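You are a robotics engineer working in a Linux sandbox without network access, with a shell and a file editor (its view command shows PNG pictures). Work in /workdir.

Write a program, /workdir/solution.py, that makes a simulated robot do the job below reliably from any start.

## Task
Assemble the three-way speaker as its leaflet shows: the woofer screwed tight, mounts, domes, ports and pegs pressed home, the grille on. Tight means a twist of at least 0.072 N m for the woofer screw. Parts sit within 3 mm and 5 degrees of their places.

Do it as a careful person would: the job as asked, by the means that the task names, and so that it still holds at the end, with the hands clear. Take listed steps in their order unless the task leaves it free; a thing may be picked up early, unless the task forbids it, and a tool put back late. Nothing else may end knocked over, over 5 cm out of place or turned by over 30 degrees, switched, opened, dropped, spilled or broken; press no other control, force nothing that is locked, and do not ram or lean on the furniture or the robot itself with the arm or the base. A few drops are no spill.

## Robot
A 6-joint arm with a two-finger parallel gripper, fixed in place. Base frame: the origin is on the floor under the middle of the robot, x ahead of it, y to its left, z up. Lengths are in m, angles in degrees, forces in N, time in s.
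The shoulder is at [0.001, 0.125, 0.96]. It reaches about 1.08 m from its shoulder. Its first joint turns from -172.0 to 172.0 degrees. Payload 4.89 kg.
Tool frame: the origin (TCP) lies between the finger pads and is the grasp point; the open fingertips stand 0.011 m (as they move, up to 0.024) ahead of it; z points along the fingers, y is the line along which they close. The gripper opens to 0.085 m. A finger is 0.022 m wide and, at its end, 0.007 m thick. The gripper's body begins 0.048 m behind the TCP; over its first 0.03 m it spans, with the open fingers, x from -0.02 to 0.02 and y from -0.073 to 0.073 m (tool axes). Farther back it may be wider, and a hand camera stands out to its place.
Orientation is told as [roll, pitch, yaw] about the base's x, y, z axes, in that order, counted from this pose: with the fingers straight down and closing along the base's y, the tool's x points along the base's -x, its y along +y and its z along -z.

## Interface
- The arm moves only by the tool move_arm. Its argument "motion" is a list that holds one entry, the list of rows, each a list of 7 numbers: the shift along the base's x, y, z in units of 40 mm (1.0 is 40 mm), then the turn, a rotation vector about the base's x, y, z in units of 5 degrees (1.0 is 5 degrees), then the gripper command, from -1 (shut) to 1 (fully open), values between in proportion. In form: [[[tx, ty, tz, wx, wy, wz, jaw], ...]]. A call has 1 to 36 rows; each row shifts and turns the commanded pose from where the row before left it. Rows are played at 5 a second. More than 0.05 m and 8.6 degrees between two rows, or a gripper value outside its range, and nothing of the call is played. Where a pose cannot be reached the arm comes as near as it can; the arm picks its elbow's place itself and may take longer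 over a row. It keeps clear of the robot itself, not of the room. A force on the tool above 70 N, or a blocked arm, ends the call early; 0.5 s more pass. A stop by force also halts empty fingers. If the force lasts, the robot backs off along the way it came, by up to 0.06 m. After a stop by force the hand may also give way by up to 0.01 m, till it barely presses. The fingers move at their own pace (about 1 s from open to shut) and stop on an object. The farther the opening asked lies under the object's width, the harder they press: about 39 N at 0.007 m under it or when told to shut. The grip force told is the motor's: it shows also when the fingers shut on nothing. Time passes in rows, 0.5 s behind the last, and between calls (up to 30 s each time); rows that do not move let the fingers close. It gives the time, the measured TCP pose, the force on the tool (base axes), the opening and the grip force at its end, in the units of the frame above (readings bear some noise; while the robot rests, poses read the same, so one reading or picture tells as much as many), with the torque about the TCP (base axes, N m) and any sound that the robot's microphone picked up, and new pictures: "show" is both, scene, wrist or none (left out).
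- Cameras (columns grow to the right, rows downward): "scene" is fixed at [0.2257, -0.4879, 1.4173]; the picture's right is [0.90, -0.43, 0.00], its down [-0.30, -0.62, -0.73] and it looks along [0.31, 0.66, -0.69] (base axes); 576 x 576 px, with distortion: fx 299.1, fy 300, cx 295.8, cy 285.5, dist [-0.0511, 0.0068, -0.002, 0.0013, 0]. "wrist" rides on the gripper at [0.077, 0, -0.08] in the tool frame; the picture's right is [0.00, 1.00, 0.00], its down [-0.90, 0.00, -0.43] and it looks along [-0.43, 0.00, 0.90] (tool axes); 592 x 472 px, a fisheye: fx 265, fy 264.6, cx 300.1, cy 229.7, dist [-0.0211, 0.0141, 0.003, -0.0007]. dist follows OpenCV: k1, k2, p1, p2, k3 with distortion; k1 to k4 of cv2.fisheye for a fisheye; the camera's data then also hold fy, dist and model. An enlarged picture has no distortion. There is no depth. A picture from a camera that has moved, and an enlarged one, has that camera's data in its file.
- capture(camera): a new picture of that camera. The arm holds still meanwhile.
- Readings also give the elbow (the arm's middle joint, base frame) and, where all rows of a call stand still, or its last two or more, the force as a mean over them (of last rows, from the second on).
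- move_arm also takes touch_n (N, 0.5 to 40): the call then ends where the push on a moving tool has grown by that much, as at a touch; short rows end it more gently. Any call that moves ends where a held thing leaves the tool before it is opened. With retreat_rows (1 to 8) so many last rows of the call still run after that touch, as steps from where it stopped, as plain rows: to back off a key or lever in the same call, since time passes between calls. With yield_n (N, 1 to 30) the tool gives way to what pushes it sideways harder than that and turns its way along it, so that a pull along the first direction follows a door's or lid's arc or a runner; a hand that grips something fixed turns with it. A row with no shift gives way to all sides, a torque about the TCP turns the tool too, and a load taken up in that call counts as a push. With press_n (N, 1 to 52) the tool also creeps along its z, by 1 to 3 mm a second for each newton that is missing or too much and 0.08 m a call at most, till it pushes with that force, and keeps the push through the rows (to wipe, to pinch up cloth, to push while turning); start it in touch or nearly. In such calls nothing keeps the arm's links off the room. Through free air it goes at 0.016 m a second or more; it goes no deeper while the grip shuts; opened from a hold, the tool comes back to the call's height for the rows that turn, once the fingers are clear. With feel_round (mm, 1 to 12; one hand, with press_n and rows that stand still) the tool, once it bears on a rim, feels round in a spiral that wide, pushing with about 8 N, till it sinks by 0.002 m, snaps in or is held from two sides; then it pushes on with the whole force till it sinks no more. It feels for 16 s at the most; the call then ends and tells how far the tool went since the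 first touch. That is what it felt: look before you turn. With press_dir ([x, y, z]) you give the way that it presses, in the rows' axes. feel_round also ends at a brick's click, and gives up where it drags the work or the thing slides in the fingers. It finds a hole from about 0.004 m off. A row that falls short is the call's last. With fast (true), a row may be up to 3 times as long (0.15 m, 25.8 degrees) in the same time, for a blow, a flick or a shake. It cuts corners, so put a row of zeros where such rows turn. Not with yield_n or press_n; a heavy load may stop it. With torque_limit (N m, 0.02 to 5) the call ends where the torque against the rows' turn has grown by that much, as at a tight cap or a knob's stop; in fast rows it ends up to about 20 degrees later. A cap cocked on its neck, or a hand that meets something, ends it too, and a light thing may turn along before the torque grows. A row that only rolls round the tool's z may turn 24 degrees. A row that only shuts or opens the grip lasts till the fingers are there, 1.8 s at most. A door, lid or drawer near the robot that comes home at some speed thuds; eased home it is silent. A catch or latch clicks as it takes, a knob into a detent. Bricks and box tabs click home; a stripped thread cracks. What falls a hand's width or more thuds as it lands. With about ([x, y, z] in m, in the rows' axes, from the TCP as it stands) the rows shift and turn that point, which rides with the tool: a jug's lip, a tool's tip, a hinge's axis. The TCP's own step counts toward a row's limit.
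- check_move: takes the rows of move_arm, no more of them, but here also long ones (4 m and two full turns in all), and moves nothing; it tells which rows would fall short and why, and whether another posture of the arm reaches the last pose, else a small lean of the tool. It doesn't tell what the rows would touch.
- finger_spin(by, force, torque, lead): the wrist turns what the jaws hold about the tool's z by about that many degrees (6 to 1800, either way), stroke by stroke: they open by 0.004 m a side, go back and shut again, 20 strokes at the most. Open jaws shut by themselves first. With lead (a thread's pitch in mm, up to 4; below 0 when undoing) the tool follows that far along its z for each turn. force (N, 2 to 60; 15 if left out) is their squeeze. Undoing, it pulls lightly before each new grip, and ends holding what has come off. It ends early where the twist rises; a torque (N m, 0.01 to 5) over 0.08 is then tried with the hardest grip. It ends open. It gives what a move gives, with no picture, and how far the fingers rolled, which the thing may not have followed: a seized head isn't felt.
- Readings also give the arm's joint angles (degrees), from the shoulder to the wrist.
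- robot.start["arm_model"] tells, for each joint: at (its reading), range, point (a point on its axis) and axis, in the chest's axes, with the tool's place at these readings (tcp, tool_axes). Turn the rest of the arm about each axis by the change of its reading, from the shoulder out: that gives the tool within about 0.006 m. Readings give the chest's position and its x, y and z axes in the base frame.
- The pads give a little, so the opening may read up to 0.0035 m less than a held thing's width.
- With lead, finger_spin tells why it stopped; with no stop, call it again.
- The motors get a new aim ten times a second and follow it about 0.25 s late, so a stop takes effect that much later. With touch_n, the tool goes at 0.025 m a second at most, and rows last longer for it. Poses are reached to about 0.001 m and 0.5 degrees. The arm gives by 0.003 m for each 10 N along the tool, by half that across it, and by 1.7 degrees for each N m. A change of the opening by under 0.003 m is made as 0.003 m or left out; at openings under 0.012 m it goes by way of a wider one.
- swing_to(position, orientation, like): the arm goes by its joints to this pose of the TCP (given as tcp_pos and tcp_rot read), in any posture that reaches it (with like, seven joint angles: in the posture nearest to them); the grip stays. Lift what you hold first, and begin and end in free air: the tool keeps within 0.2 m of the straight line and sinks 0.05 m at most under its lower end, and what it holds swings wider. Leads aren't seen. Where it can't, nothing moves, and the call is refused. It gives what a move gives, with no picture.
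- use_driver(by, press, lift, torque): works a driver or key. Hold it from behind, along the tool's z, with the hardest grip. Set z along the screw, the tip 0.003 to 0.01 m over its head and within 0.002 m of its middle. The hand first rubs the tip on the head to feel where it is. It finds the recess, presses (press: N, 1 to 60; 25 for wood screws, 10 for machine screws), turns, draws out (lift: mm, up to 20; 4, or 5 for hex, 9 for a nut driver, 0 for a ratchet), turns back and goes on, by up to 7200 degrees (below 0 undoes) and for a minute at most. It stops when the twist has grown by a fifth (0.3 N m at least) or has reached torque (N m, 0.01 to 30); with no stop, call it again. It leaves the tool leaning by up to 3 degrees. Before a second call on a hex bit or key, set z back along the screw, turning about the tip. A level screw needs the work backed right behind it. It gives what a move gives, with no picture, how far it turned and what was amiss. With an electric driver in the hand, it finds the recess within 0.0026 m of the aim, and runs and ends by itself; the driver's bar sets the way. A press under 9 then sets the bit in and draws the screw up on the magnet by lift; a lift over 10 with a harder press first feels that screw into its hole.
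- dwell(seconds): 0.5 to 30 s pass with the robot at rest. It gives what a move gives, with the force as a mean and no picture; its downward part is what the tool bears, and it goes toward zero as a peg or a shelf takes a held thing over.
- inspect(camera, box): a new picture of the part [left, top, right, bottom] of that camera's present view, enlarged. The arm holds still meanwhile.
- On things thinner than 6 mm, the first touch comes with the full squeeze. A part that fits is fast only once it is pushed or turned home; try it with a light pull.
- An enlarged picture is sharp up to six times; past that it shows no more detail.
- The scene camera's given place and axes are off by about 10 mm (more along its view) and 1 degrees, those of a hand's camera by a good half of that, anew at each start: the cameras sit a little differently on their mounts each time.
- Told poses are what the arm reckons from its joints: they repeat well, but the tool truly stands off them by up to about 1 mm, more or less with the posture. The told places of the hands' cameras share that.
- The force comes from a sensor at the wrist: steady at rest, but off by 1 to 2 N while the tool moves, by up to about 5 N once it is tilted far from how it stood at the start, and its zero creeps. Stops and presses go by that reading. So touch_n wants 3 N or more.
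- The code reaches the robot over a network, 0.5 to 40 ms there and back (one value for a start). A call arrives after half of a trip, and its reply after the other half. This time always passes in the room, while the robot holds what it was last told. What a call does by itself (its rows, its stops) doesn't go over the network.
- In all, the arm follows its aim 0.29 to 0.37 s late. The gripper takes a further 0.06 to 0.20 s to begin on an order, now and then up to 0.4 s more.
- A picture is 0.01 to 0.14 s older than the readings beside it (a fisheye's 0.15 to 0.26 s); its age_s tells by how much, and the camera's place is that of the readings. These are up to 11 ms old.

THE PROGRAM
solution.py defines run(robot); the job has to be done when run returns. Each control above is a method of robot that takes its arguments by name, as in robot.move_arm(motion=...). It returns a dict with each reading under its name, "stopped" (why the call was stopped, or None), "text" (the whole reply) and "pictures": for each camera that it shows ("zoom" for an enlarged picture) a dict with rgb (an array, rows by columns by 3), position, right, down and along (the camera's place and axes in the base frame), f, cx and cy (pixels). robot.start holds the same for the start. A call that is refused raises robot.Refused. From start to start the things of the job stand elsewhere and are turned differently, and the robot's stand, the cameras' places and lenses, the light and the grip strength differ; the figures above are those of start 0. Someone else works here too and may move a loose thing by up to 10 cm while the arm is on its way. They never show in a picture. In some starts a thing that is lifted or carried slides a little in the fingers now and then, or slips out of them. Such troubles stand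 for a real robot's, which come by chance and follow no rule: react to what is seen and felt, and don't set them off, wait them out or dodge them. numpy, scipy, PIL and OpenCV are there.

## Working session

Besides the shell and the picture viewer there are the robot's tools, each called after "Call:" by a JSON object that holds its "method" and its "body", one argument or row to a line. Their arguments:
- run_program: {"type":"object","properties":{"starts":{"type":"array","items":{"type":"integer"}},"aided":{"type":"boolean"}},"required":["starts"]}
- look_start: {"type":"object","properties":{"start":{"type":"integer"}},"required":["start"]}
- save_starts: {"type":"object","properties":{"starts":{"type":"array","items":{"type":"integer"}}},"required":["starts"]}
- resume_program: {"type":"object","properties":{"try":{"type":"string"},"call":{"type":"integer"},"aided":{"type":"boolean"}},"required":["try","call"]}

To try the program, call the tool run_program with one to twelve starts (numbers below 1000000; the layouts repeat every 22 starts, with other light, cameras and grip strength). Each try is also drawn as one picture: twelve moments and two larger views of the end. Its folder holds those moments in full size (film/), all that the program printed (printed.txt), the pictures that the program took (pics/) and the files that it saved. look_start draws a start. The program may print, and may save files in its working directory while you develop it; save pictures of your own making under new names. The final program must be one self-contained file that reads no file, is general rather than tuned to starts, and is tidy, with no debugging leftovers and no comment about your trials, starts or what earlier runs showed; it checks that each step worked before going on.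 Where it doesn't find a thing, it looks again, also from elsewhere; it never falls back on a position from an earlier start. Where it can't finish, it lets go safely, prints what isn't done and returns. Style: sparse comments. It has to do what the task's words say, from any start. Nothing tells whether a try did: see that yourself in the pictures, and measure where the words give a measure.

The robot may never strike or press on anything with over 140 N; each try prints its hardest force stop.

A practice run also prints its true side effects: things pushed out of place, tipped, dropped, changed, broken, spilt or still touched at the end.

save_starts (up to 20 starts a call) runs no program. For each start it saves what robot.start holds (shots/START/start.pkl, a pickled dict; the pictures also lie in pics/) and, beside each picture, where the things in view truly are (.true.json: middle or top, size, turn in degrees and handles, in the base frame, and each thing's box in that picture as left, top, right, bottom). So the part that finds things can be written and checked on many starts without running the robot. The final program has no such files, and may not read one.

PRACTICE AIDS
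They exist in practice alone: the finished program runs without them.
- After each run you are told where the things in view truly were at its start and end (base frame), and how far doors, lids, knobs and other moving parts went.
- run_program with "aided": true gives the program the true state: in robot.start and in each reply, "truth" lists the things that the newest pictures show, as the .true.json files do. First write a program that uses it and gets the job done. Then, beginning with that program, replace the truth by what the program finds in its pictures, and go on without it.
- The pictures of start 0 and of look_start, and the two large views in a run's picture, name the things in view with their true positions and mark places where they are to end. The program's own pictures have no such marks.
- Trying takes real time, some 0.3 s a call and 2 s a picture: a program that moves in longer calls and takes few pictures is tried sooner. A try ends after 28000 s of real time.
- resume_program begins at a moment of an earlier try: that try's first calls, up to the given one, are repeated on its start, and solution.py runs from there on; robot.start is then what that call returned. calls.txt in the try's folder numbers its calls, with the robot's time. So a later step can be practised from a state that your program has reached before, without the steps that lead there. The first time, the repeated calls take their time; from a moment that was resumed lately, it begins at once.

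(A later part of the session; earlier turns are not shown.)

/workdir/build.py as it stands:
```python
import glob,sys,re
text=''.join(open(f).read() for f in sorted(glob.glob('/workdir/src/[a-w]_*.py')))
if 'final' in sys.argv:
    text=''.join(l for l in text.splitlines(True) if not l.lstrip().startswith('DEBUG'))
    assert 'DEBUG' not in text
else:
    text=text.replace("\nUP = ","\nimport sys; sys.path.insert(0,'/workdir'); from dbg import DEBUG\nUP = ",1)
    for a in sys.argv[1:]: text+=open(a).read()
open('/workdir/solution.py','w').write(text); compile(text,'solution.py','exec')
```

```bash
cd /workdir; cat src/i_job.py
```

```text
# ---------------------------------------------------------------- looking over the bench

class Survey:
    """The first look round, from above everything that can stand on the bench."""
    HEADROOM = 0.285
    # The camera's place (outward, leftward, above the cabinet) and the side of the hand that it is turned to.
    STATIONS = [(-0.06, 0, 0.34, -40), (-0.08, -0.17, 0.32, -100), (-0.1, 0, 0.42, 180), (-0.22, 0, 0.32, 180),
                (-0.08, 0.17, 0.32, 100), (-0.06, 0, 0.34, 40)]

    def __init__(self, arm):
        self.arm, self.base = arm, arm.kinematics.base
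        self.ceiling, self.wides, self.zooms = max(arm.T[2, 3], 1.05), [], []

    def visit(self, target, offset, side):
        arm, inward = self.arm, unit(level(self.base - target))
        for back in np.arange(0, 0.4, 0.02):
            eye = target + offset + back * inward
            tool = pose(axes(target - eye, heading(side - math.pi / 2)), eye) @ inverse(CAMERA_MOUNT)
            start, tool = (shifted(T, UP * max(self.ceiling - lowest_point(T, MAX_OPENING), 0)) for T in (arm.T, tool))
            if arm.kinematics.solve(tool)[1]:
                arm.glide(arm.kinematics.path([arm.T, start, tool]))
                return True
        return False

    def record(self, target, offset, side):
        if self.visit(target, offset, side):
            self.wides.append(self.arm.wide())
            self.zooms.append(self.arm.zoom(target, 0.175))

    def spot_cabinet(self, view):
        self.arm.lens.tint = mat_tint([{"rgb": view.rgb}])
        for guess, quality in cabinet_poses(view)[:3]:
            if quality > 0.4:
                zoom = self.arm.zoom(apply(guess, UP * CABINET.shape.height), 0.2)
                T, quality = max((fit(CABINET.shape, guess @ spun(half_turn), [zoom], on_plane(0.004, 0.02, 0.008))
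                                  for half_turn in (0, math.pi)), key=second)
                if quality > 0.65:
                    return T
        return None

    def find_cabinet(self):
        T, ahead = self.spot_cabinet(self.arm.wide()), azimuth(self.arm.T[:3, 3] - self.base)
        for bearing in ahead + vec(0, 30, -30, 60, -60, 15, -15, 90, -90) * DEGREE:
            way = heading(bearing)
            if T is None and self.visit(self.base + 0.8 * way - 0.2 * UP, 0.5 * UP - 0.28 * way, bearing + math.pi):
                T = self.spot_cabinet(self.arm.wide())
        if T is None:
            raise Trouble("the cabinet was not found")
        return T

    def run(self):
        T = self.find_cabinet()
        self.ceiling = T[2, 3] + self.HEADROOM
        top = apply(T, UP * CABINET.shape.height)
        ahead = azimuth(top - self.base)
        for out, left, up, side in self.STATIONS:
            self.record(top, turn(UP * ahead) @ vec(out, left, up), ahead + side * DEGREE)
        self.arm.lens.tint = mat_tint([{"rgb": view.rgb} for view in self.wides])
        T = calibrate(self.zooms + self.wides, CABINET.shape, T, 0.012)
        bench = Bench(Thing(CABINET, T), self.base, self.wides)
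        for tile in bench.tiles():
            way, far = unit(level(tile - self.base)), norm(level(tile - self.base)) > 0.8
            offset, side = (UP * 0.43, 35) if far else (UP * 0.41 - 0.06 * way, 180)
            self.record(tile, offset, azimuth(way) + side * DEGREE)
        views = self.zooms + self.wides
        bench = Bench(Thing(CABINET, calibrate(views, CABINET.shape, T, 0.003)), self.base, self.wides)
        bench.detect([GRILLE, *BLOCKS], views)
        bench.detect(PARTS, views)
        bench.carve(views)
        return bench, views


# ---------------------------------------------------------------- the job

class Job:
    TRIES = 12

    def __init__(self, robot):
        self.arm, self.setbacks = Arm(robot), (Trouble, robot.Refused)
        self.bench = self.planner = None
        self.held = self.grasp = self.G = None
        self.last_seen, self.tried, self.cabinet_checked = [], [], False

    # Getting about and looking

    def cargo(self):
        """The things to leave out of clearance checks, and the points of what is held in the tool's frame."""
        if not self.held:
            return (), None
        skin = self.held.kind.shape.skin
        return [self.held], apply(inverse(self.G), skin[::len(skin) // 300 + 1])

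    def travel(self, B, opening=None):
        arm = self.arm
        opening = arm.opening if opening is None else opening
        arm.grip(min(opening, arm.opening))
        upright = self.G[2, :3] if self.held and self.held.kind.shape.symmetry else None
        arm.glide(self.planner.route(arm.T, B, round(arm.width, 3), *self.cargo(), upright))
        arm.grip(opening)

    def face(self, target, distance, opening=None, unlike=()):
        """Brings the camera to where it has a clear view of the target."""
        width = round(self.arm.width, 3) if opening is None else opening
        self.travel(self.planner.viewpoint(target, distance, self.arm.T, width, *self.cargo(), unlike), opening)

    def survey(self):
        self.bench, views = Survey(self.arm).run()
        self.planner = Planner(self.arm.kinematics, self.bench)
        DEBUG("survey", [(t.kind.name, t.centre) for t in self.bench.things], self.arm.lens.correction[:3, 3])
        self.gauge_height(views)

    def gauge_height(self, views):
        """Touches the cabinet's top, and brings the camera into agreement with the fingertips."""
        arm, bench, opening = self.arm, self.bench, 0.02
        spots = apply(bench.cabinet.T, [(0.015, y, CABINET.shape.height) for y in (0.056, -0.056)])
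        tool = self.planner.bearing(spun(SPINS, spots[:, None]).reshape(-1, 4, 4), opening, arm.T)
        self.travel(shifted(tool, UP * 0.05), opening)
        views = [*views, arm.wide(), arm.zoom(bench.cabinet.centre + UP * 0.038, 0.13)]
        left = arm.lower(shifted(tool, -UP * 0.009), 4, gently=(0.014, 0.0))
        height = lowest_point(arm.T, opening) - CABINET.shape.height
        arm.shift(UP * 0.05)
        if not left or abs(height - bench.top) > 0.007:
            raise Trouble("the cabinet's top was not felt where it was seen")
        T = calibrate(views, CABINET.shape, bench.cabinet.T, 0.003, height)
        DEBUG("height", height - bench.top, arm.lens.correction[:3, 3] * 1000, rotvec_of(arm.lens.correction[:3, :3]) / DEGREE, arm.lens.gain, arm.lens.mount[:3, 3] * 1000)
        for thing in bench.things:
            thing.T = shifted(thing.T, UP * (height - bench.top))
        bench.cabinet.T, bench.top = T, height

    def look_over(self, place, distance):
        """Pictures of a patch of the bench."""
        target = level(place) + UP * (self.bench.board_under(place[None])[0] + 0.01)
        with suppress(Trouble):
            self.face(target, distance, MAX_OPENING)
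        return [self.arm.zoom(target, 0.15), self.arm.wide()]

    def close_up(self, thing, margin):
        radius = 1.5 * thing.kind.shape.radius + margin
        return self.arm.wide() if thing.kind is GRILLE else self.arm.zoom(thing.centre, radius)

    def verify(self, thing):
        """Looks at a thing from three sides, and tells whether it is there."""
        centre, views = thing.centre, []
        for _ in range(3):
            with suppress(Trouble):
                self.face(centre, 0.19 + 1.2 * thing.kind.shape.radius, unlike=[view.eye for view in views])
                views.append(self.close_up(thing, 0.025))
        thing.views = views[-2:]
        return len(views) > 1 and self.bench.fit_anyhow(thing, views)

    def adopt(self, candidates, count, least=-math.inf):
        """Verifies so many of the likeliest candidates till one is there; places tried before count for less."""
        def near(thing, places):
            reach = 0.008 + 0.4 * min(thing.kind.shape.radius, 0.04)
            return sum(norm(level(thing.centre - place)) < reach for place in places)

        first = len(self.tried)
        for thing, score in sorted(((thing, score - 0.4 * near(thing, self.tried)) for thing, score in candidates),
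                                   key=second, reverse=True):
            if score > least and len(self.tried) < first + count and not near(thing, self.tried[first:]):
                self.tried.append(thing.centre)
                self.bench.things.append(thing)
                if self.verify(thing):
                    self.bench.unclutter([thing])
                    return True
                self.bench.things.remove(thing)
        return False

    def look_for(self, kind, places, origin):
        """Looks at one place after the other until a missing part shows; then at what might be one, however it lies."""
        bench, suspects = self.bench, []
        for place in places if bench.missing(kind) else ():
            views = self.look_over(place, 0.4 if kind is GRILLE else 0.3)
            if self.adopt(bench.matches(kind, views), 2, 0.4):
                return True
            suspects += [(thing, score - min(norm(level(thing.centre - origin)), 0.25))
                         for thing, score in bench.suspects(kind, views)]
        return self.adopt(suspects, 3 + len(places) // 3)

    def review(self, place):
        """Finds the loose parts round a place anew if they have been moved."""
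        bench, views = self.bench, self.look_over(place, 0.33)
        for thing in [thing for kind in PARTS for thing in bench.loose(kind)]:
            shown = bench.best_views(thing, views, 1)
            if shown and norm(thing.centre - place) < 0.14 + thing.kind.shape.radius:
                if bench.refit(thing, shown, 0.0015, 0.02)[1] < (0.18 if thing.kind is SCREW else 0.35):
                    DEBUG("review: gone", thing.kind.name, thing.centre)
                    bench.things.remove(thing)
        bench.detect(PARTS, views)

    def search(self, kind):
        """Looks for a lost part where it was last seen, and over the whole bench if no other is at hand."""
        bench, places, self.last_seen = self.bench, self.last_seen, []
        origin = [bench.cabinet.centre, *places][-1]
        self.look_for(kind, places, origin)
        tiles = sorted(bench.tiles(), key=lambda tile: norm(tile - origin))
        if not bench.loose(kind) and not self.look_for(kind, [*tiles, bench.cabinet.centre], origin):
            raise Trouble(f"no loose {kind.name} was found", tries=4)

    def forget(self, thing):
        self.bench.things.remove(thing)
        self.last_seen.append(thing.centre)

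    def ascertain(self, thing):
        if not self.verify(thing):
            self.forget(thing)
            raise Trouble(f"the {thing.kind.name} is not where it was")

    def examine(self, thing):
        """Corrects the pose of a loose thing from where the camera is, and from the last pictures of it."""
        views = [self.close_up(thing, 0.012), *thing.views]
        T, quality = self.bench.refit(thing, views, 0.002, min(0.08, 0.004 / thing.kind.shape.radius), afresh=True)
        DEBUG.fit("examine", thing, T, quality, views)
        if quality < (0.24 if thing.kind is SCREW else 0.42):
            self.forget(thing)
            raise Trouble(f"the {thing.kind.name} is not where it was")
        thing.T, thing.views = T, views[:2]

    def register(self, views):
        """Corrects the cabinet's pose from close pictures of it and of the woofer in it."""
        bench, before = self.bench, self.bench.cabinet.T
        woofers = [woofer for woofer in bench.seated(WOOFER) if bench.seated(SCREW) or self.held]
        group = Group([(thing.kind.shape, inverse(before) @ thing.T) for thing in [bench.cabinet, *woofers]])
        covers = [thing for thing in bench.things if thing.seat is not None or thing is self.held]
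        for slide in (0.001, 0.004):
            T, quality = fit(group, before, views, on_plane(slide, 5 * slide, 0.0007), covers)
            DEBUG.fit("register", bench.cabinet, T, quality, views, shape=group)
            if quality > 0.55:
                bench.move_cabinet(T)
                return
        if not self.cabinet_checked and (quality < 0.35 or gap(T, before)[0] > 0.0015):
            self.refind_cabinet()
            self.cabinet_checked = gap(bench.cabinet.T, before)[0] < 0.0015
            raise Trouble("the cabinet was not made out")

    def refind_cabinet(self):
        bench = self.bench
        self.arm.shift(UP * 0.04)
        self.face(bench.cabinet.centre + UP * 0.04, 0.34)
        view, before, fits = self.arm.wide(), bench.cabinet.T, []
        seen = sorted(sightings(CABINET, 0, view, lambda spots: np.full(spots.shape[:-1], bench.top)), key=second)
        guesses = [T @ spun(half_turn) for T, _ in seen[-3:] for half_turn in (0, math.pi)]
        for T in [before] + [T for T in guesses if gap(T, before)[1] < math.pi / 2 or not bench.seated(WOOFER)]:
            bench.move_cabinet(T)
            covers = [thing for thing in bench.things if thing.seat is not None or thing is self.held]
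            fits.append(fit(CABINET.shape, T, [view], on_plane(0.008, 0.05, 0.001), covers))
        T, quality = max(fits, key=second)
        bench.move_cabinet(T if quality > 0.5 else before)

    def regauge(self, views):
        """Finds how the held thing sits in the fingers."""
        thing, tool = self.held, self.arm.T
        shape, closing = thing.kind.shape, tool[:3, 1]
        thing.T = tool @ inverse(self.G)
        ray, grip = unit(thing.centre - views[0].eye), apply(thing.T, UP * thing.kind.grips[0][0])
        across = unit(np.cross(closing, ray))
        fits, stages = [], ((0.001, 0.008, 0), (0.0015, 0.05, 0), (0.004, 0.22, 0), (0.004, 0.22, 3), (0.004, 0.22, -3))
        for doubt, (slide, swing, swings) in enumerate(stages):
            depth = slide * (0.15 if thing.kind is SCREW else 1)
            twists = freedoms([across * slide, ray * depth, closing * 0.0004],
                              [closing * swing, across * 0.02, ray * 0.02])
            guess = swivelled(thing.T, turn(closing * swing * swings), grip)
            T, quality = fit(shape, guess, views, twists, self.bench.neighbours(thing), grip)
            DEBUG.fit("regauge", thing, T, quality, views)
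            fits.append((T, quality - 0.06 * doubt))
            if quality > 0.75 or doubt > 1 and max(map(second, fits)) > 0.4:
                break
        T, quality = max(fits, key=second)
        if quality < (0.25 if thing.kind is SCREW else 0.4):
            self.park()
            raise Trouble(f"the {thing.kind.name} was not made out in the fingers")
        thing.T, self.G = T, inverse(T) @ tool

    def study(self, kind, seat):
        """Close pictures of a seat, which correct the poses of the cabinet and of what is held."""
        mouth = apply(self.bench.cabinet.T, seat + UP * kind.travel)
        views = [self.arm.wide() if kind is GRILLE else self.arm.zoom(mouth + UP * 0.01, 0.1)]
        if kind.shape.width < 0.02:
            views.insert(0, self.arm.zoom(mouth + UP * (0.008 + kind.shape.height / 3), 0.025 + kind.shape.height / 2))
< truncated lines 282-316 >
...")
        return rise

    @property
    def eye(self):
        return (self.arm.T @ self.arm.lens.mount)[:3, 3]

    # Taking and putting down

    def pick(self, thing, seat, patience):
        """Takes a thing for this seat; gives the pose in which to put it down on the way, if any."""
        arm = self.arm
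        if self.bench.perched(thing) and not thing.views:
            self.ascertain(thing)
        for _ in range(3):
            plan, direct = self.planner.course(thing, seat, arm.T, patience)
            if not plan:
                self.dislodge(thing, seat)
                raise Trouble(f"the {thing.kind.name} could not be taken where it was")
            DEBUG("plan", thing.kind.name, "direct", direct, DEBUG.plan(plan))
            (grasp, _, thing.T), before = plan[0], plan[0][2]
            self.grasp = grasp
            if self.planner.obscured(thing, before @ grasp.G):
                self.face(thing.centre, 0.2)
                self.examine(thing)
            self.travel(hovering(thing.T @ grasp.G), grasp.opening)
            self.examine(thing)
            shift, angle = gap(before, thing.T)
            if shift < 0.004 and angle < 0.12:
                break
        else:
            self.forget(thing)
            raise Trouble(f"the {thing.kind.name} does not lie still")
        tool, thing.views = thing.T @ grasp.G, []
        way, air = way_out(tool), lowest_point(tool, grasp.opening) - self.bench.top
        to_bench = thing.kind is SCREW and air < 0.001
        left = arm.lower(shifted(tool, -UP * 0.0015 * to_bench), 4, way)
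        if left > 0.0035:
            arm.shift(way * 0.03)
            self.review(thing.centre)
            raise Trouble(f"the fingers met something over the {thing.kind.name}")
        miss = tool[:3, :3].T @ (arm.T[:3, 3] - tool[:3, 3] if not (to_bench and left) else
                                 level(arm.T[:3, 3] - tool[:3, 3]) - UP * air)
        arm.grip(0.0)
        DEBUG("grip", thing.kind.name, "width", arm.width, "miss", miss * 1000, "left", left * 1000, "air", air * 1000)
        if not direct and 0.003 < arm.width < (grasp.opening - 0.004 if grasp.askew else grasp.width - 0.0036):
            grasp = Grasp(grasp.G, arm.width, grasp.opening)
        if abs(arm.width - grasp.width) > 0.0036:
            arm.grip(grasp.opening)
            arm.shift(way * HOVER)
            self.forget(thing)
            raise Trouble(f"the {thing.kind.name} was not gripped")
        self.held, self.grasp, self.G = thing, grasp, grasp.G @ pose(position=miss * (1, 0, 1))
        arm.shift(way * HOVER)
        return None if direct else plan[2]

    def sweep(self, start, end, force):
        """Pushes with the shut fingers from one pose toward the other."""
        arm = self.arm
        self.travel(shifted(start, UP * HOVER), 0.0)
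        if not arm.lower(start, 4):
            arm.move(straight(start, end, 0.004), touch_n=force)
            arm.shift(0.003 * unit((start - end)[:3, 3]))
        arm.shift(UP * HOVER)

    def dislodge(self, thing, seat):
        """Looks closer at a thing that the fingers cannot get at, and makes room round it if that is still so."""
        arm, eyes = self.arm, []
        for _ in range(3):
            self.face(thing.centre, 0.2, unlike=eyes)
            self.examine(thing)
            self.bench.trim([arm.zoom(thing.centre, 0.1), arm.wide()])
            eyes.append(self.eye)
        if not self.planner.course(thing, seat, arm.T, 0)[0]:
            self.bench.shave(thing.centre)
        if self.planner.course(thing, seat, arm.T, 0)[0]:
            return
        tools = self.planner.nudge(thing, arm.T)
        DEBUG("nudge", tools and (tools[1] - tools[0])[:3, 3])
        if tools:
            self.sweep(*tools, 25)
            self.refind_cabinet()
            DEBUG("nudged", self.bench.cabinet.centre - self.planner.home)
        else:
            start, end = self.planner.shove(thing, arm.T)
            self.sweep(start, end, 6)
            thing.T = shifted(thing.T, (end - start)[:3, 3])
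            self.forget(thing)

    def release(self, rise):
        arm, thing = self.arm, self.held
        thing.T, self.held = arm.T @ inverse(self.G), None
        arm.grip(self.grasp.opening)
        arm.shift(way_out(arm.T) * rise)

    def put_down(self, T):
        thing, tool = self.held, T @ self.G
        self.travel(shifted(tool, way_out(tool) * 0.03))
        self.arm.lower(shifted(tool, -UP * 0.002), 4, way_out(tool))
        self.release(0.05)
        thing.T = shifted(T, UP * (self.bench.top + 0.0005 - apply(T, thing.kind.shape.skin)[:, 2].min()))

    def park(self):
        thing = self.held
        plan = self.planner.relay(thing, [(Grasp(self.G, self.grasp.width, self.grasp.opening), 0, thing.T)])
        plan = plan or self.planner.relay(thing, [(self.grasp, 0, thing.T)])
        if not plan:
            raise Trouble(f"there is no place to put the {thing.kind.name} down")
        self.put_down(plan[2])

    def fetch(self, kind, seat):
        """Takes a part so that it can be put into its seat, by way of a better place where need be."""
        thing = self.choose(kind, seat)
        for patience in (0.6, 2.0, 9.0):
            target = self.pick(thing, seat, patience)
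            if target is None:
                return
            self.put_down(target)
            if self.grasp.askew:
                self.ascertain(thing)
        raise Trouble(f"the {kind.name} cannot be brought to its place")

    def choose(self, kind, seat):
        """The loose part that is easiest to bring to this seat; those that may roll go first."""
        def rank(thing):
            plan = self.planner.direct(thing, seat, self.arm.T)
            cost = plan[1] if plan else 20 if self.planner.picks(thing, self.arm.T) else 40
            return cost - 200 * (thing.centre[2] - self.bench.top)

        loose = self.bench.loose(kind)
        return min(loose, key=rank) if len(loose) > 1 else loose[0]

    # Fitting

    def insert(self, seat):
        """Puts the held part into its hole and lets go."""
        arm, bench, thing = self.arm, self.bench, self.held
        kind = thing.kind
        plan = self.planner.transfer(thing, [(self.grasp, 0, thing.T)], *self.planner.seatings(kind, seat))
        if not plan:
            self.park()
            raise Trouble(f"the {kind.name} has to be taken anew")
        goal = inverse(bench.cabinet.T) @ plan[2]
        mouth = seat[2] + kind.travel - goal[2, 3]
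        if kind is SCREW:
            holes = apply(inverse(bench.cabinet.T) @ bench.seated(WOOFER)[0].T, Woofer.HOLES)
            goal = shifted(goal, 0.6 * level(min(holes - seat, key=norm)))

        def tool(rise):
            return shifted(bench.cabinet.T @ goal, UP * rise) @ self.G

        def depth():
            return mouth - (arm.T - tool(0))[2, 3]

        for feeling_radius in (3, 4, 5):
            self.travel(tool(mouth + 0.018))
            self.study(kind, seat)
            shift, angle = gap(self.G, self.grasp.G)
            if angle > 0.15 or shift > 0.006:
                self.grasp = Grasp(self.G, self.grasp.width, self.grasp.opening)
                raise Trouble(f"the {kind.name} slid in the fingers")
            if kind is WOOFER and arm.lower(tool(0.003), 6) == 0:
                self.study(kind, seat)
            beyond = 0.004 if kind is PEG else 0.001 if kind.release == (0.0,) else 0.0
            arm.lower(tool(-beyond), 6, gently=(mouth + beyond + 0.003, mouth - 0.008))
            DEBUG("insert", kind.name, "depth", depth() * 1000, "of", mouth * 1000, "off", (arm.T - tool(0))[:3, 3] * 1000, arm.reply["ft_force"])
            deep_enough = depth() > (kind.entry if kind is PEG else mouth - 0.0015)
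            doubt = 0.0 if deep_enough or arm.feel(6 if kind is SCREW else 10, feeling_radius) else 0.005
            DEBUG("felt", depth() * 1000, "off", (arm.T - tool(0))[:3, 3] * 1000, gap(arm.T, tool(0))[1] / DEGREE, doubt) if not deep_enough else None
            if depth() > kind.entry + doubt:
                if kind is PEG:
                    arm.lower(shifted(arm.aim, -UP * 0.014), 12, gently=(0.014, 0.0))
                    DEBUG("driven", depth() * 1000, arm.reply["ft_force"], arm.reply.get("heard"))
                self.release(0.025 + kind.shape.height / 3)
                thing.seat = seat
                return thing
            arm.shift(UP * (depth() + 0.016))
        self.park()
        raise Trouble(f"the {kind.name} does not go into its hole")

    def press(self, thing):
        """Presses a part home with the fingertips; a peg's pin is gripped first, which sets the peg upright."""
        arm, bench, kind = self.arm, self.bench, thing.kind
        height, opening = kind.straddle
        for force in (15, 30) if kind is GRILLE else (36, 48):
            local = inverse(bench.cabinet.T) @ thing.T
            rise, lean = max(local[2, 3] - thing.seat[2], 0), level(local[:3, 2]) * (kind is PEG)
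            frames = bench.cabinet.T @ pose(position=thing.seat + UP * height) @ symmetries(kind.shape)
            askew = 60 * np.abs(symmetries(kind.shape)[:, :3, 0] @ lean)
            goal = inverse(bench.cabinet.T) @ self.planner.bearing(frames, opening, arm.T, [thing], askew)
            self.travel(shifted(bench.cabinet.T @ goal, UP * (rise + kind.shape.height - height + 0.012)), opening)
            self.study(kind, thing.seat)
            arm.lower(shifted(bench.cabinet.T @ goal, UP * (rise + 0.003 * (kind is PEG))), 6, gently=(0.003, 0.0))
            arm.grip(0.0 if kind is PEG else opening)
            snapped = arm.push(force)
            arm.grip(opening)
            arm.shift(UP * 0.035)
            if snapped:
                thing.T = shifted(thing.T, -UP * rise)
                DEBUG.later_look(self, thing)
                return
            rise = self.confirm(thing)
            if rise < 0.0014 and kind is GRILLE:
                return
        if rise > (0.0024 if kind is GRILLE else 0.0014):
            raise Trouble(f"the {kind.name} does not go home")

    def tighten(self, screw):
        arm, bench, opening = self.arm, self.bench, Ratchet.OPENING
        foot = apply(bench.cabinet.T, screw.seat + UP * SCREW.travel)
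        start, sweep = self.planner.stroke(screw, foot, opening)
        self.travel(shifted(start, UP * 0.025), opening)
        self.confirm(screw)
        DEBUG("tighten: sweep", sweep / DEGREE, "lean", angle_between(start[:3, 2], -UP) / DEGREE)
        moved = apply(bench.cabinet.T, screw.seat + UP * SCREW.travel) - foot
        start, foot = shifted(start, moved), foot + moved
        self.travel(shifted(start, UP * 0.025), opening)
        tight = 0 < arm.lower(shifted(start, -UP * 0.005), 4, gently=(0.008, 0.0)) < 0.007
        DEBUG("floor", (arm.T - start)[:3, 3] * 1000, arm.reply["ft_force"])
        tight = tight and Ratchet(arm, shifted(start, UP * (arm.T - start)[2, 3]), foot).tighten(sweep)
        arm.grip(opening)
        arm.shift(UP * 0.025)
        screw.T = bench.cabinet.T @ pose(position=screw.seat + UP * (0 if tight else 0.002))
        if self.confirm(screw) > 0.0018 or not tight:
            raise Trouble("the screw is not tight")

    def align_woofer(self, woofer):
        """Makes sure that the screws can pass through the woofer's frame into their holes."""
        holes = apply(inverse(self.bench.cabinet.T) @ woofer.T, Woofer.HOLES)[:, :2]
        worst = max(norm(holes - vec(*hole) / 1000).min() for hole in SCREW_HOLES)
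        DEBUG("woofer holes", worst * 1000)
        if worst > 0.0009:
            woofer.seat = None
            raise Trouble("the woofer's holes are not over the cabinet's")

    # The steps

    def recover(self):
        arm = self.arm
        if self.grasp:
            self.planner.spurned.append(self.grasp)
        if self.held and abs(arm.width - self.grasp.width) > min(0.004, self.grasp.width / 2):
            self.held.T = arm.T @ inverse(self.G)
            self.forget(self.held)
            self.held = None
            arm.grip(self.grasp.opening)

    def persist(self, step, *arguments):
        tries = self.TRIES
        while tries > 0:
            try:
                return step(*arguments)
            except self.setbacks as trouble:
                tries -= getattr(trouble, "tries", 2)
                print(f"{trouble}; trying again" if tries > 0 else trouble)
                DEBUG("TROUBLE", trouble)
                self.recover()
        raise Trouble("giving up")

    def place(self, kind, seat):
        """Sees to it that a part stands in this seat's hole; gives that part."""
        thing = next((thing for thing in self.bench.seated(kind) if thing.seat is seat), None)
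        if not thing and not self.held:
            self.search(kind)
            thing = next((thing for thing in self.bench.loose(kind) if self.bench.stands_in(thing, seat)), None)
        if thing:
            thing.seat = seat
        else:
            if not self.held:
                self.fetch(kind, seat)
            thing = self.insert(seat)
            thing.T = self.bench.cabinet.T @ pose(position=seat + UP * (0.0045 if kind is SCREW else 0.002)) @ pose(
                axes(UP, self.bench.cabinet.T[:3, :3].T @ thing.T[:3, 0]))
            self.confirm(thing)
            if kind is WOOFER:
                self.align_woofer(thing)
        return thing

    def steps(self):
        """(what it achieves, action, kind, seat) in the leaflet's order."""
        def screw_down(kind, seat):
            self.tighten(self.place(kind, seat))

        def press_home(kind, seat):
            self.press(self.place(kind, seat))

        stages = [("seated", self.place, WOOFER), ("set in", self.place, SCREW), ("tight", screw_down, SCREW)]
        stages += [("home", press_home, kind) for kind in (*MOUNTS, *DOMES, PORT, PEG, GRILLE)]
        seats = {kind: list(np.array(kind.seats) / 1000) for kind in PARTS}
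        return [(f"{kind.name}{f' {k + 1}' if kind.count > 1 else ''} {state}", action, kind, seat)
                for state, action, kind in stages for k, seat in enumerate(seats[kind])]

    def withdraw(self):
        if self.held:
            self.park()
        if self.planner:
            self.face(self.bench.cabinet.centre, 0.4)

    def work(self, steps):
        try:
            if not self.bench:
                self.persist(self.survey)
            while steps:
                DEBUG("=====", steps[0][0])
                self.cabinet_checked, self.grasp, self.planner.spurned, self.tried = False, None, [], []
                self.persist(*steps[0][1:])
                steps.pop(0)
                DEBUG.checkpoint(self, steps)
            print("The speaker is assembled.")
        except self.setbacks:
            print("Not done:", ", ".join(step[0] for step in steps))
        with suppress(*self.setbacks):
            self.withdraw()


def run(robot):
    job = Job(robot)
    DEBUG.begin(job)
    job.work(job.steps())
```

```bash
cd /workdir; ls runs/055_start137; cat runs/055_start137/printed.txt | tail; grep -h -o -E "passed its limit at [0-9]+ N" runs/*/log.txt runs/*/calls.txt 2>/dev/null | sort | uniq -c; grep -l -E "passed its limit" runs/*/log.txt
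```

```text
calls.txt
f001.jpg
f001.pkl
f002.jpg
f002.pkl
f003.jpg
f004.jpg
f004.pkl
f005.jpg
f006.jpg
f007.jpg
f007.pkl
f008.jpg
f008.pkl
f009.jpg
f009.pkl
f010.jpg
f010.pkl
f011.jpg
f012.jpg
f013.jpg
f013.pkl
f014.jpg
f014.pkl
f015.jpg
f015.pkl
f016.jpg
f016.pkl
f017.jpg
f017.pkl
f018.jpg
f019.jpg
f020.jpg
f020.pkl
f021.jpg
f021.pkl
f022.jpg
f022.pkl
f023.jpg
f023.pkl
f024.jpg
f025.jpg
f026.jpg
f026.pkl
f027.jpg
f027.pkl
f028.jpg
f028.pkl
f029.jpg
f029.pkl
f030.jpg
f031.jpg
f032.jpg
f032.pkl
f033.jpg
f034.jpg
f034.pkl
f035.jpg
f036.jpg
f036.pkl
f037.jpg
f038.jpg
f038.pkl
f039.jpg
f040.jpg
f040.pkl
f041.jpg
f042.jpg
f042.pkl
f043.jpg
f044.jpg
f044.pkl
f045.jpg
f046.jpg
f046.pkl
f047.jpg
f048.jpg
f048.pkl
f049.jpg
f050.jpg
f050.pkl
f051.jpg
f052.jpg
f052.pkl
f053.jpg
f053.pkl
f054.jpg
f054.pkl
f055.jpg
f056.jpg
f057.jpg
f057.pkl
f058.jpg
f059.jpg
f059.pkl
f060.jpg
f060.pkl
f061.jpg
f062.jpg
f063.jpg
f063.pkl
f064.jpg
f065.jpg
f065.pkl
f066.jpg
f066.pkl
f067.jpg
f068.jpg
f069.jpg
f069.pkl
f070.jpg
f071.jpg
f071.pkl
f072.jpg
f072.pkl
f073.jpg
f074.jpg
f075.jpg
f075.pkl
f076.jpg
f077.jpg
f077.pkl
f078.jpg
f078.pkl
f079.jpg
f080.jpg
f081.jpg
f081.pkl
f082.jpg
f083.jpg
f083.pkl
f084.jpg
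f084.pkl
f085.jpg
f085.pkl
f086.jpg
f087.jpg
f088.jpg
f088.pkl
f089.jpg
f090.jpg
f090.pkl
f091.jpg
f091.pkl
f092.jpg
f092.pkl
f093.jpg
f094.jpg
f095.jpg
f095.pkl
f096.jpg
f097.jpg
f098.jpg
f098.pkl
f099.jpg
f099.pkl
f100.jpg
f100.pkl
f101.jpg
f102.jpg
f103.jpg
f103.pkl
f104.jpg
f105.jpg
f106.jpg
f106.pkl
f107.jpg
f107.pkl
f108.jpg
f108.pkl
f109.jpg
f110.jpg
f111.jpg
f111.pkl
f112.jpg
f113.jpg
f114.jpg
f114.pkl
f115.jpg
f115.pkl
f116.jpg
f116.pkl
f117.jpg
f117.pkl
f118.jpg
f118.pkl
f119.jpg
f119.pkl
f120.jpg
f121.jpg
f122.jpg
f122.pkl
f123.jpg
f124.jpg
f125.jpg
f125.pkl
f126.jpg
f126.pkl
f127.jpg
f127.pkl
f128.jpg
f129.jpg
f130.jpg
f130.pkl
f131.jpg
f132.jpg
f133.jpg
f133.pkl
film
film.png
log.txt
moves.pkl
pics
printed.txt
solution.py
start.pkl
state00.pkl
state01.pkl
state02.pkl
state03.pkl
state04.pkl
state05.pkl
state06.pkl
state07.pkl
state08.pkl
state09.pkl
state10.pkl
state11.pkl
state12.pkl
state13.pkl
state14.pkl
state15.pkl
state16.pkl
state17.pkl
state18.pkl
state19.pkl
the screw is not tight; trying again
The speaker is assembled.
      2 passed its limit at 70 N
runs/031_start45/log.txt
runs/055_start137/log.txt
```

```bash
cd /workdir; for s in 134 135; do echo == $s; grep -n -E "TROUBLE" runs/055_start$s/log.txt; done; grep -n -B22 "TROUBLE the screw is not tight" runs/055_start135/log.txt | cut -c1-190 | grep -v " move " | head -70
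```

```text
== 134
101: 140.3   305 TROUBLE the woofer's holes are not over the cabinet's
265: 739.6  1021 TROUBLE the screw is not tight
336: 947.4  1208 TROUBLE the midrange dome is not where it was
== 135
88: 157.9   304 TROUBLE the woofer was not gripped
201: 545.5   784 TROUBLE the screw is not tight
260: 778.2  1039 TROUBLE the screw is not tight
179- 430.9   628 ===== screw 1 tight
180- 441.7   636    #38 register cabinet q 0.92 d [-1.31  0.63 -0.7 ] rot [0.   0.   0.03]
181- 441.7   636    #39 sight screw q 0.78 d [ 0.08 -0.01 -0.04] rot [0.04 0.23 0.  ] rise 4.68 astray 0.03 tilt [0.63 1.15]
182- 441.7   636 tighten: sweep 337.5 lean 0
184- 446.4   640 floor [-0.02 -0.19  0.47] [0.6, -1.0, 0.7]
185- 456.4   659 stroke 337 of 338 0.07 None 0.0088 clear -0.2 M [0.15, 0.01, 0.01] F [0.1, -1.2, -0.3] None
186- 467.0   676 stroke 337 of 338 0.07 None 0.0088 clear 0.4 M [0.1, 0.0, -0.01] F [0.3, -0.6, -0.4] None
188- 480.2   694 stroke 306 of 338 0.07 stopped in row 16: the torque grew by th 0.0088 clear 0.1 M [0.17, 0.03, 0.01] F [-0.3, -2.2, 0.3] None
189- 488.8   709 stroke 337 of 338 0.07 None 0.0088 clear 0.5 M [0.06, 0.08, 0.04] F [-2.8, -2.3, 0.5] None
190- 499.1   727 stroke 337 of 338 0.07 None 0.0088 clear 0.3 M [0.11, -0.06, 0.03] F [0.6, -1.7, -0.1] None
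191- 509.8   745 stroke 338 of 338 0.07 None 0.0088 clear 0.2 M [0.12, 0.05, 0.04] F [0.0, -0.9, -0.2] None
193- 521.0   758 stroke 202 of 338 0.07 stopped in row 12: the torque grew by th 0.0088 clear 0.5 M [0.16, -0.07, 0.06] F [-0.2, -0.7, -0.3] None
195- 526.5   763 stroke 8 of 36 0.08 stopped in row 5: the torque grew by the 0.0088 clear 0.8 M [0.08, -0.01, -0.03] F [0.1, -0.8, -0.3] None
197- 534.1   772 stroke 17 of 36 0.115 stopped in row 6: the torque grew by the 0.0088 clear 0 M [0.0, -0.02, 0.0] F [-0.5, -0.3, -0.4] None
198- 542.5   779 stroke 36 of 36 0.08 None 0 clear 3.6 M [0.03, 0.08, 0.04] F [-0.2, -0.6, 5.5] None
199- 545.5   784    #40 register cabinet q 0.89 d [-0.6   0.85 -0.02] rot [ 0.    0.   -0.01]
200- 545.5   784    #41 sight screw q 0.76 d [-0.11 -0.41 -2.72] rot [ 0.23 -0.12  0.  ] rise -0.72 astray 0.46 tilt [-0.09  0.25]
201: 545.5   784 TROUBLE the screw is not tight
--
238- 679.5   935    #48 register cabinet q 0.74 d [-0.27  0.14 -0.04] rot [ 0.    0.   -0.15]
239- 679.5   935    #49 sight screw q 0.73 d [ 0.02 -0.59 -0.31] rot [ 0.47 -0.27 -0.  ] rise -0.31 astray 0.64 tilt [-0.17  0.51]
240- 679.5   935 checkpoint 13 cpu 126 MB 528
241- 679.5   935 ===== screw 3 tight
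242- 681.8   937    #50 register cabinet q 0.65 d [ 0.02 -0.08  0.33] rot [ 0.    0.   -0.11]
243- 681.8   938    #51 sight screw q 0.77 d [-0.03 -0.16 -1.36] rot [-0.26  0.1   0.  ] rise 3.48 astray 0.52 tilt [0.45 0.28]
244- 681.8   938 tighten: sweep 330 lean 0
246- 686.6   943 floor [-0.21  0.24  0.17] [-0.4, 0.3, 0.8]
247- 693.0   952 stroke 330 of 330 0.07 None 0.0088 clear 0.2 M [-0.05, -0.11, 0.02] F [-1.0, 0.2, -2.2] None
249- 707.5   969 stroke 322 of 330 0.07 stopped in row 16: the torque grew by th 0.0088 clear 0 M [-0.04, -0.07, 0.04] F [0.1, -0.5, -0.5] None
250- 719.8   981 stroke 330 of 330 0.07 None 0.0088 clear 1.2 M [-0.15, 0.03, 0.03] F [-2.7, -1.1, 0.0] None
251- 731.2   992 stroke 330 of 330 0.07 None 0.0088 clear 0.6 M [-0.15, -0.07, 0.03] F [-2.1, -3.3, -0.1] None
252- 743.8  1003 stroke 330 of 330 0.07 None 0.0088 clear 0.3 M [-0.15, -0.14, 0.05] F [2.0, -0.9, 0.1] None
253- 755.9  1017 stroke 330 of 330 0.07 None 0.0088 clear 0.6 M [-0.07, -0.15, 0.07] F [-1.3, 0.3, -0.5] None
255- 767.0  1026 stroke 205 of 330 0.07 stopped in row 13: the torque grew by th 0.0088 clear 0.8 M [0.01, 0.01, 0.05] F [-1.0, 0.2, -1.0] None
257- 775.4  1035 stroke 1 of 36 0.08 stopped in row 3: the torque grew by the 0 clear 3.4 M [-0.03, -0.09, 0.05] F [-1.2, -0.3, 4.7] None
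258- 778.2  1039    #52 register cabinet q 0.68 d [-0.17  0.05 -0.02] rot [0.   0.   0.06]
259- 778.2  1039    #53 sight screw q 0.76 d [ 0.09 -0.36 -2.02] rot [ 0.41 -0.14 -0.  ] rise -0.02 astray 0.41 tilt [-0.21  0.38]
260: 778.2  1039 TROUBLE the screw is not tight
```

```bash
cd /workdir; python3 build.py final; awk 'length>120' solution.py | head; wc solution.py; grep -n -E "DEBUG|open\(|dbg|pickle" solution.py; python3 -m pyflakes solution.py 2>&1 | head; sed -n 1,140p solution.py
```

```text
  2372  14763 124127 solution.py
python3.13: No module named pyflakes
"""Assembles the three-way speaker: woofer, screws, mounts, domes, ports, pegs and grille, in that order."""
import math
from contextlib import suppress
from dataclasses import dataclass, field
from functools import cache, cached_property, lru_cache
from itertools import product
from operator import itemgetter

import cv2
import numpy as np
from scipy import ndimage
from scipy.cluster.vq import kmeans2
from scipy.optimize import least_squares
from scipy.spatial.transform import Rotation

UP = np.array([0.0, 0.0, 1.0])
FINGERS_DOWN = np.diag([-1.0, 1.0, -1.0])
MAX_OPENING = 0.085
DEGREE = math.pi / 180
second = itemgetter(1)
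inverse = np.linalg.inv


class Trouble(Exception):
    """A step that did not work out and may be tried again."""

    def __init__(self, message, tries=1):
        super().__init__(message)
        self.tries = tries


# ---------------------------------------------------------------- geometry

def vec(*values):
    return np.array(values, float)


def dot(a, b):
    return np.einsum("...i,...i->...", a, b)


def norm(v):
    return np.sqrt(dot(v, v))


def unit(v):
    return v / np.maximum(norm(v), 1e-12)[..., None]


def level(v):
    return v * vec(1, 1, 0)


def ramp(value, zero, one):
    return np.clip((value - zero) / (one - zero), 0, 1)


def turn(rotvec):
    return Rotation.from_rotvec(rotvec).as_matrix()


def rotvec_of(matrix):
    return Rotation.from_matrix(matrix).as_rotvec()


def heading(angle):
    return np.stack([np.cos(angle), np.sin(angle), np.zeros_like(angle)], -1)


def azimuth(v):
    return np.arctan2(v[..., 1], v[..., 0])


def wrap(angle, period=2 * math.pi):
    return (angle + period / 2) % period - period / 2


def angle_between(a, b):
    return np.arccos(np.clip(dot(unit(a), unit(b)), -1, 1))


def align(a, b):
    """The smallest rotation that takes direction a to direction b."""
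    return turn(unit(np.cross(a, b)) * angle_between(a, b)[..., None])


def pose(rotation=np.eye(3), position=np.zeros(3)):
    T = np.zeros(np.broadcast_shapes(np.shape(rotation)[:-2], np.shape(position)[:-1]) + (4, 4))
    T[..., :3, :3], T[..., :3, 3], T[..., 3, 3] = rotation, position, 1
    return T


def spun(angle, position=np.zeros(3)):
    return pose(turn(np.multiply.outer(angle, UP)), position)


def apply(T, points):
    """Points moved by one pose, or by each of many poses."""
    points = np.asarray(points, float)
    offset = T[..., None, :3, 3] if T.ndim > 2 and points.ndim > 1 else T[..., :3, 3]
    return points @ np.swapaxes(T[..., :3, :3], -1, -2) + offset


def shifted(T, offset):
    return pose(T[..., :3, :3], T[..., :3, 3] + offset)


def swivelled(T, rotation, pivot):
    return pose(rotation, pivot) @ shifted(T, -pivot)


def axes(z, x):
    """The rotation with this z axis and an x axis as near to the given one as can be."""
    z = unit(z)
    x = unit(x - z * dot(x, z)[..., None])
    return np.stack(np.broadcast_arrays(x, np.cross(z, x), z), -1)


def between(A, B, shares):
    rotation = turn(np.multiply.outer(shares, rotvec_of(B[:3, :3] @ A[:3, :3].T))) @ A[:3, :3]
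    return pose(rotation, A[:3, 3] + np.multiply.outer(shares, B[:3, 3] - A[:3, 3]))


def gap(A, B):
    cosine = ((A[..., :3, :3] * B[..., :3, :3]).sum((-1, -2)) - 1) / 2
    return norm(B[..., :3, 3] - A[..., :3, 3]), np.arccos(np.clip(cosine, -1, 1))


def lookup(image, uv, border=0.0):
    """Bilinear samples of an image at pixel positions of any shape."""
    flat = np.clip(uv.reshape(-1, 2), -9, 9999).astype(np.float32)
    count = len(flat)
    flat = np.concatenate([flat, np.zeros((256 - count % 256, 2), np.float32)]).reshape(-1, 256, 2)
    values = cv2.remap(image, flat, None, cv2.INTER_LINEAR, borderValue=(border,) * 4)
    return values.reshape(-1, *image.shape[2:])[:count].reshape(uv.shape[:-1] + image.shape[2:])


# ---------------------------------------------------------------- shapes (drawn in mm, used in m)

CORNERS = [(1, 1), (-1, 1), (-1, -1), (1, -1)]
```

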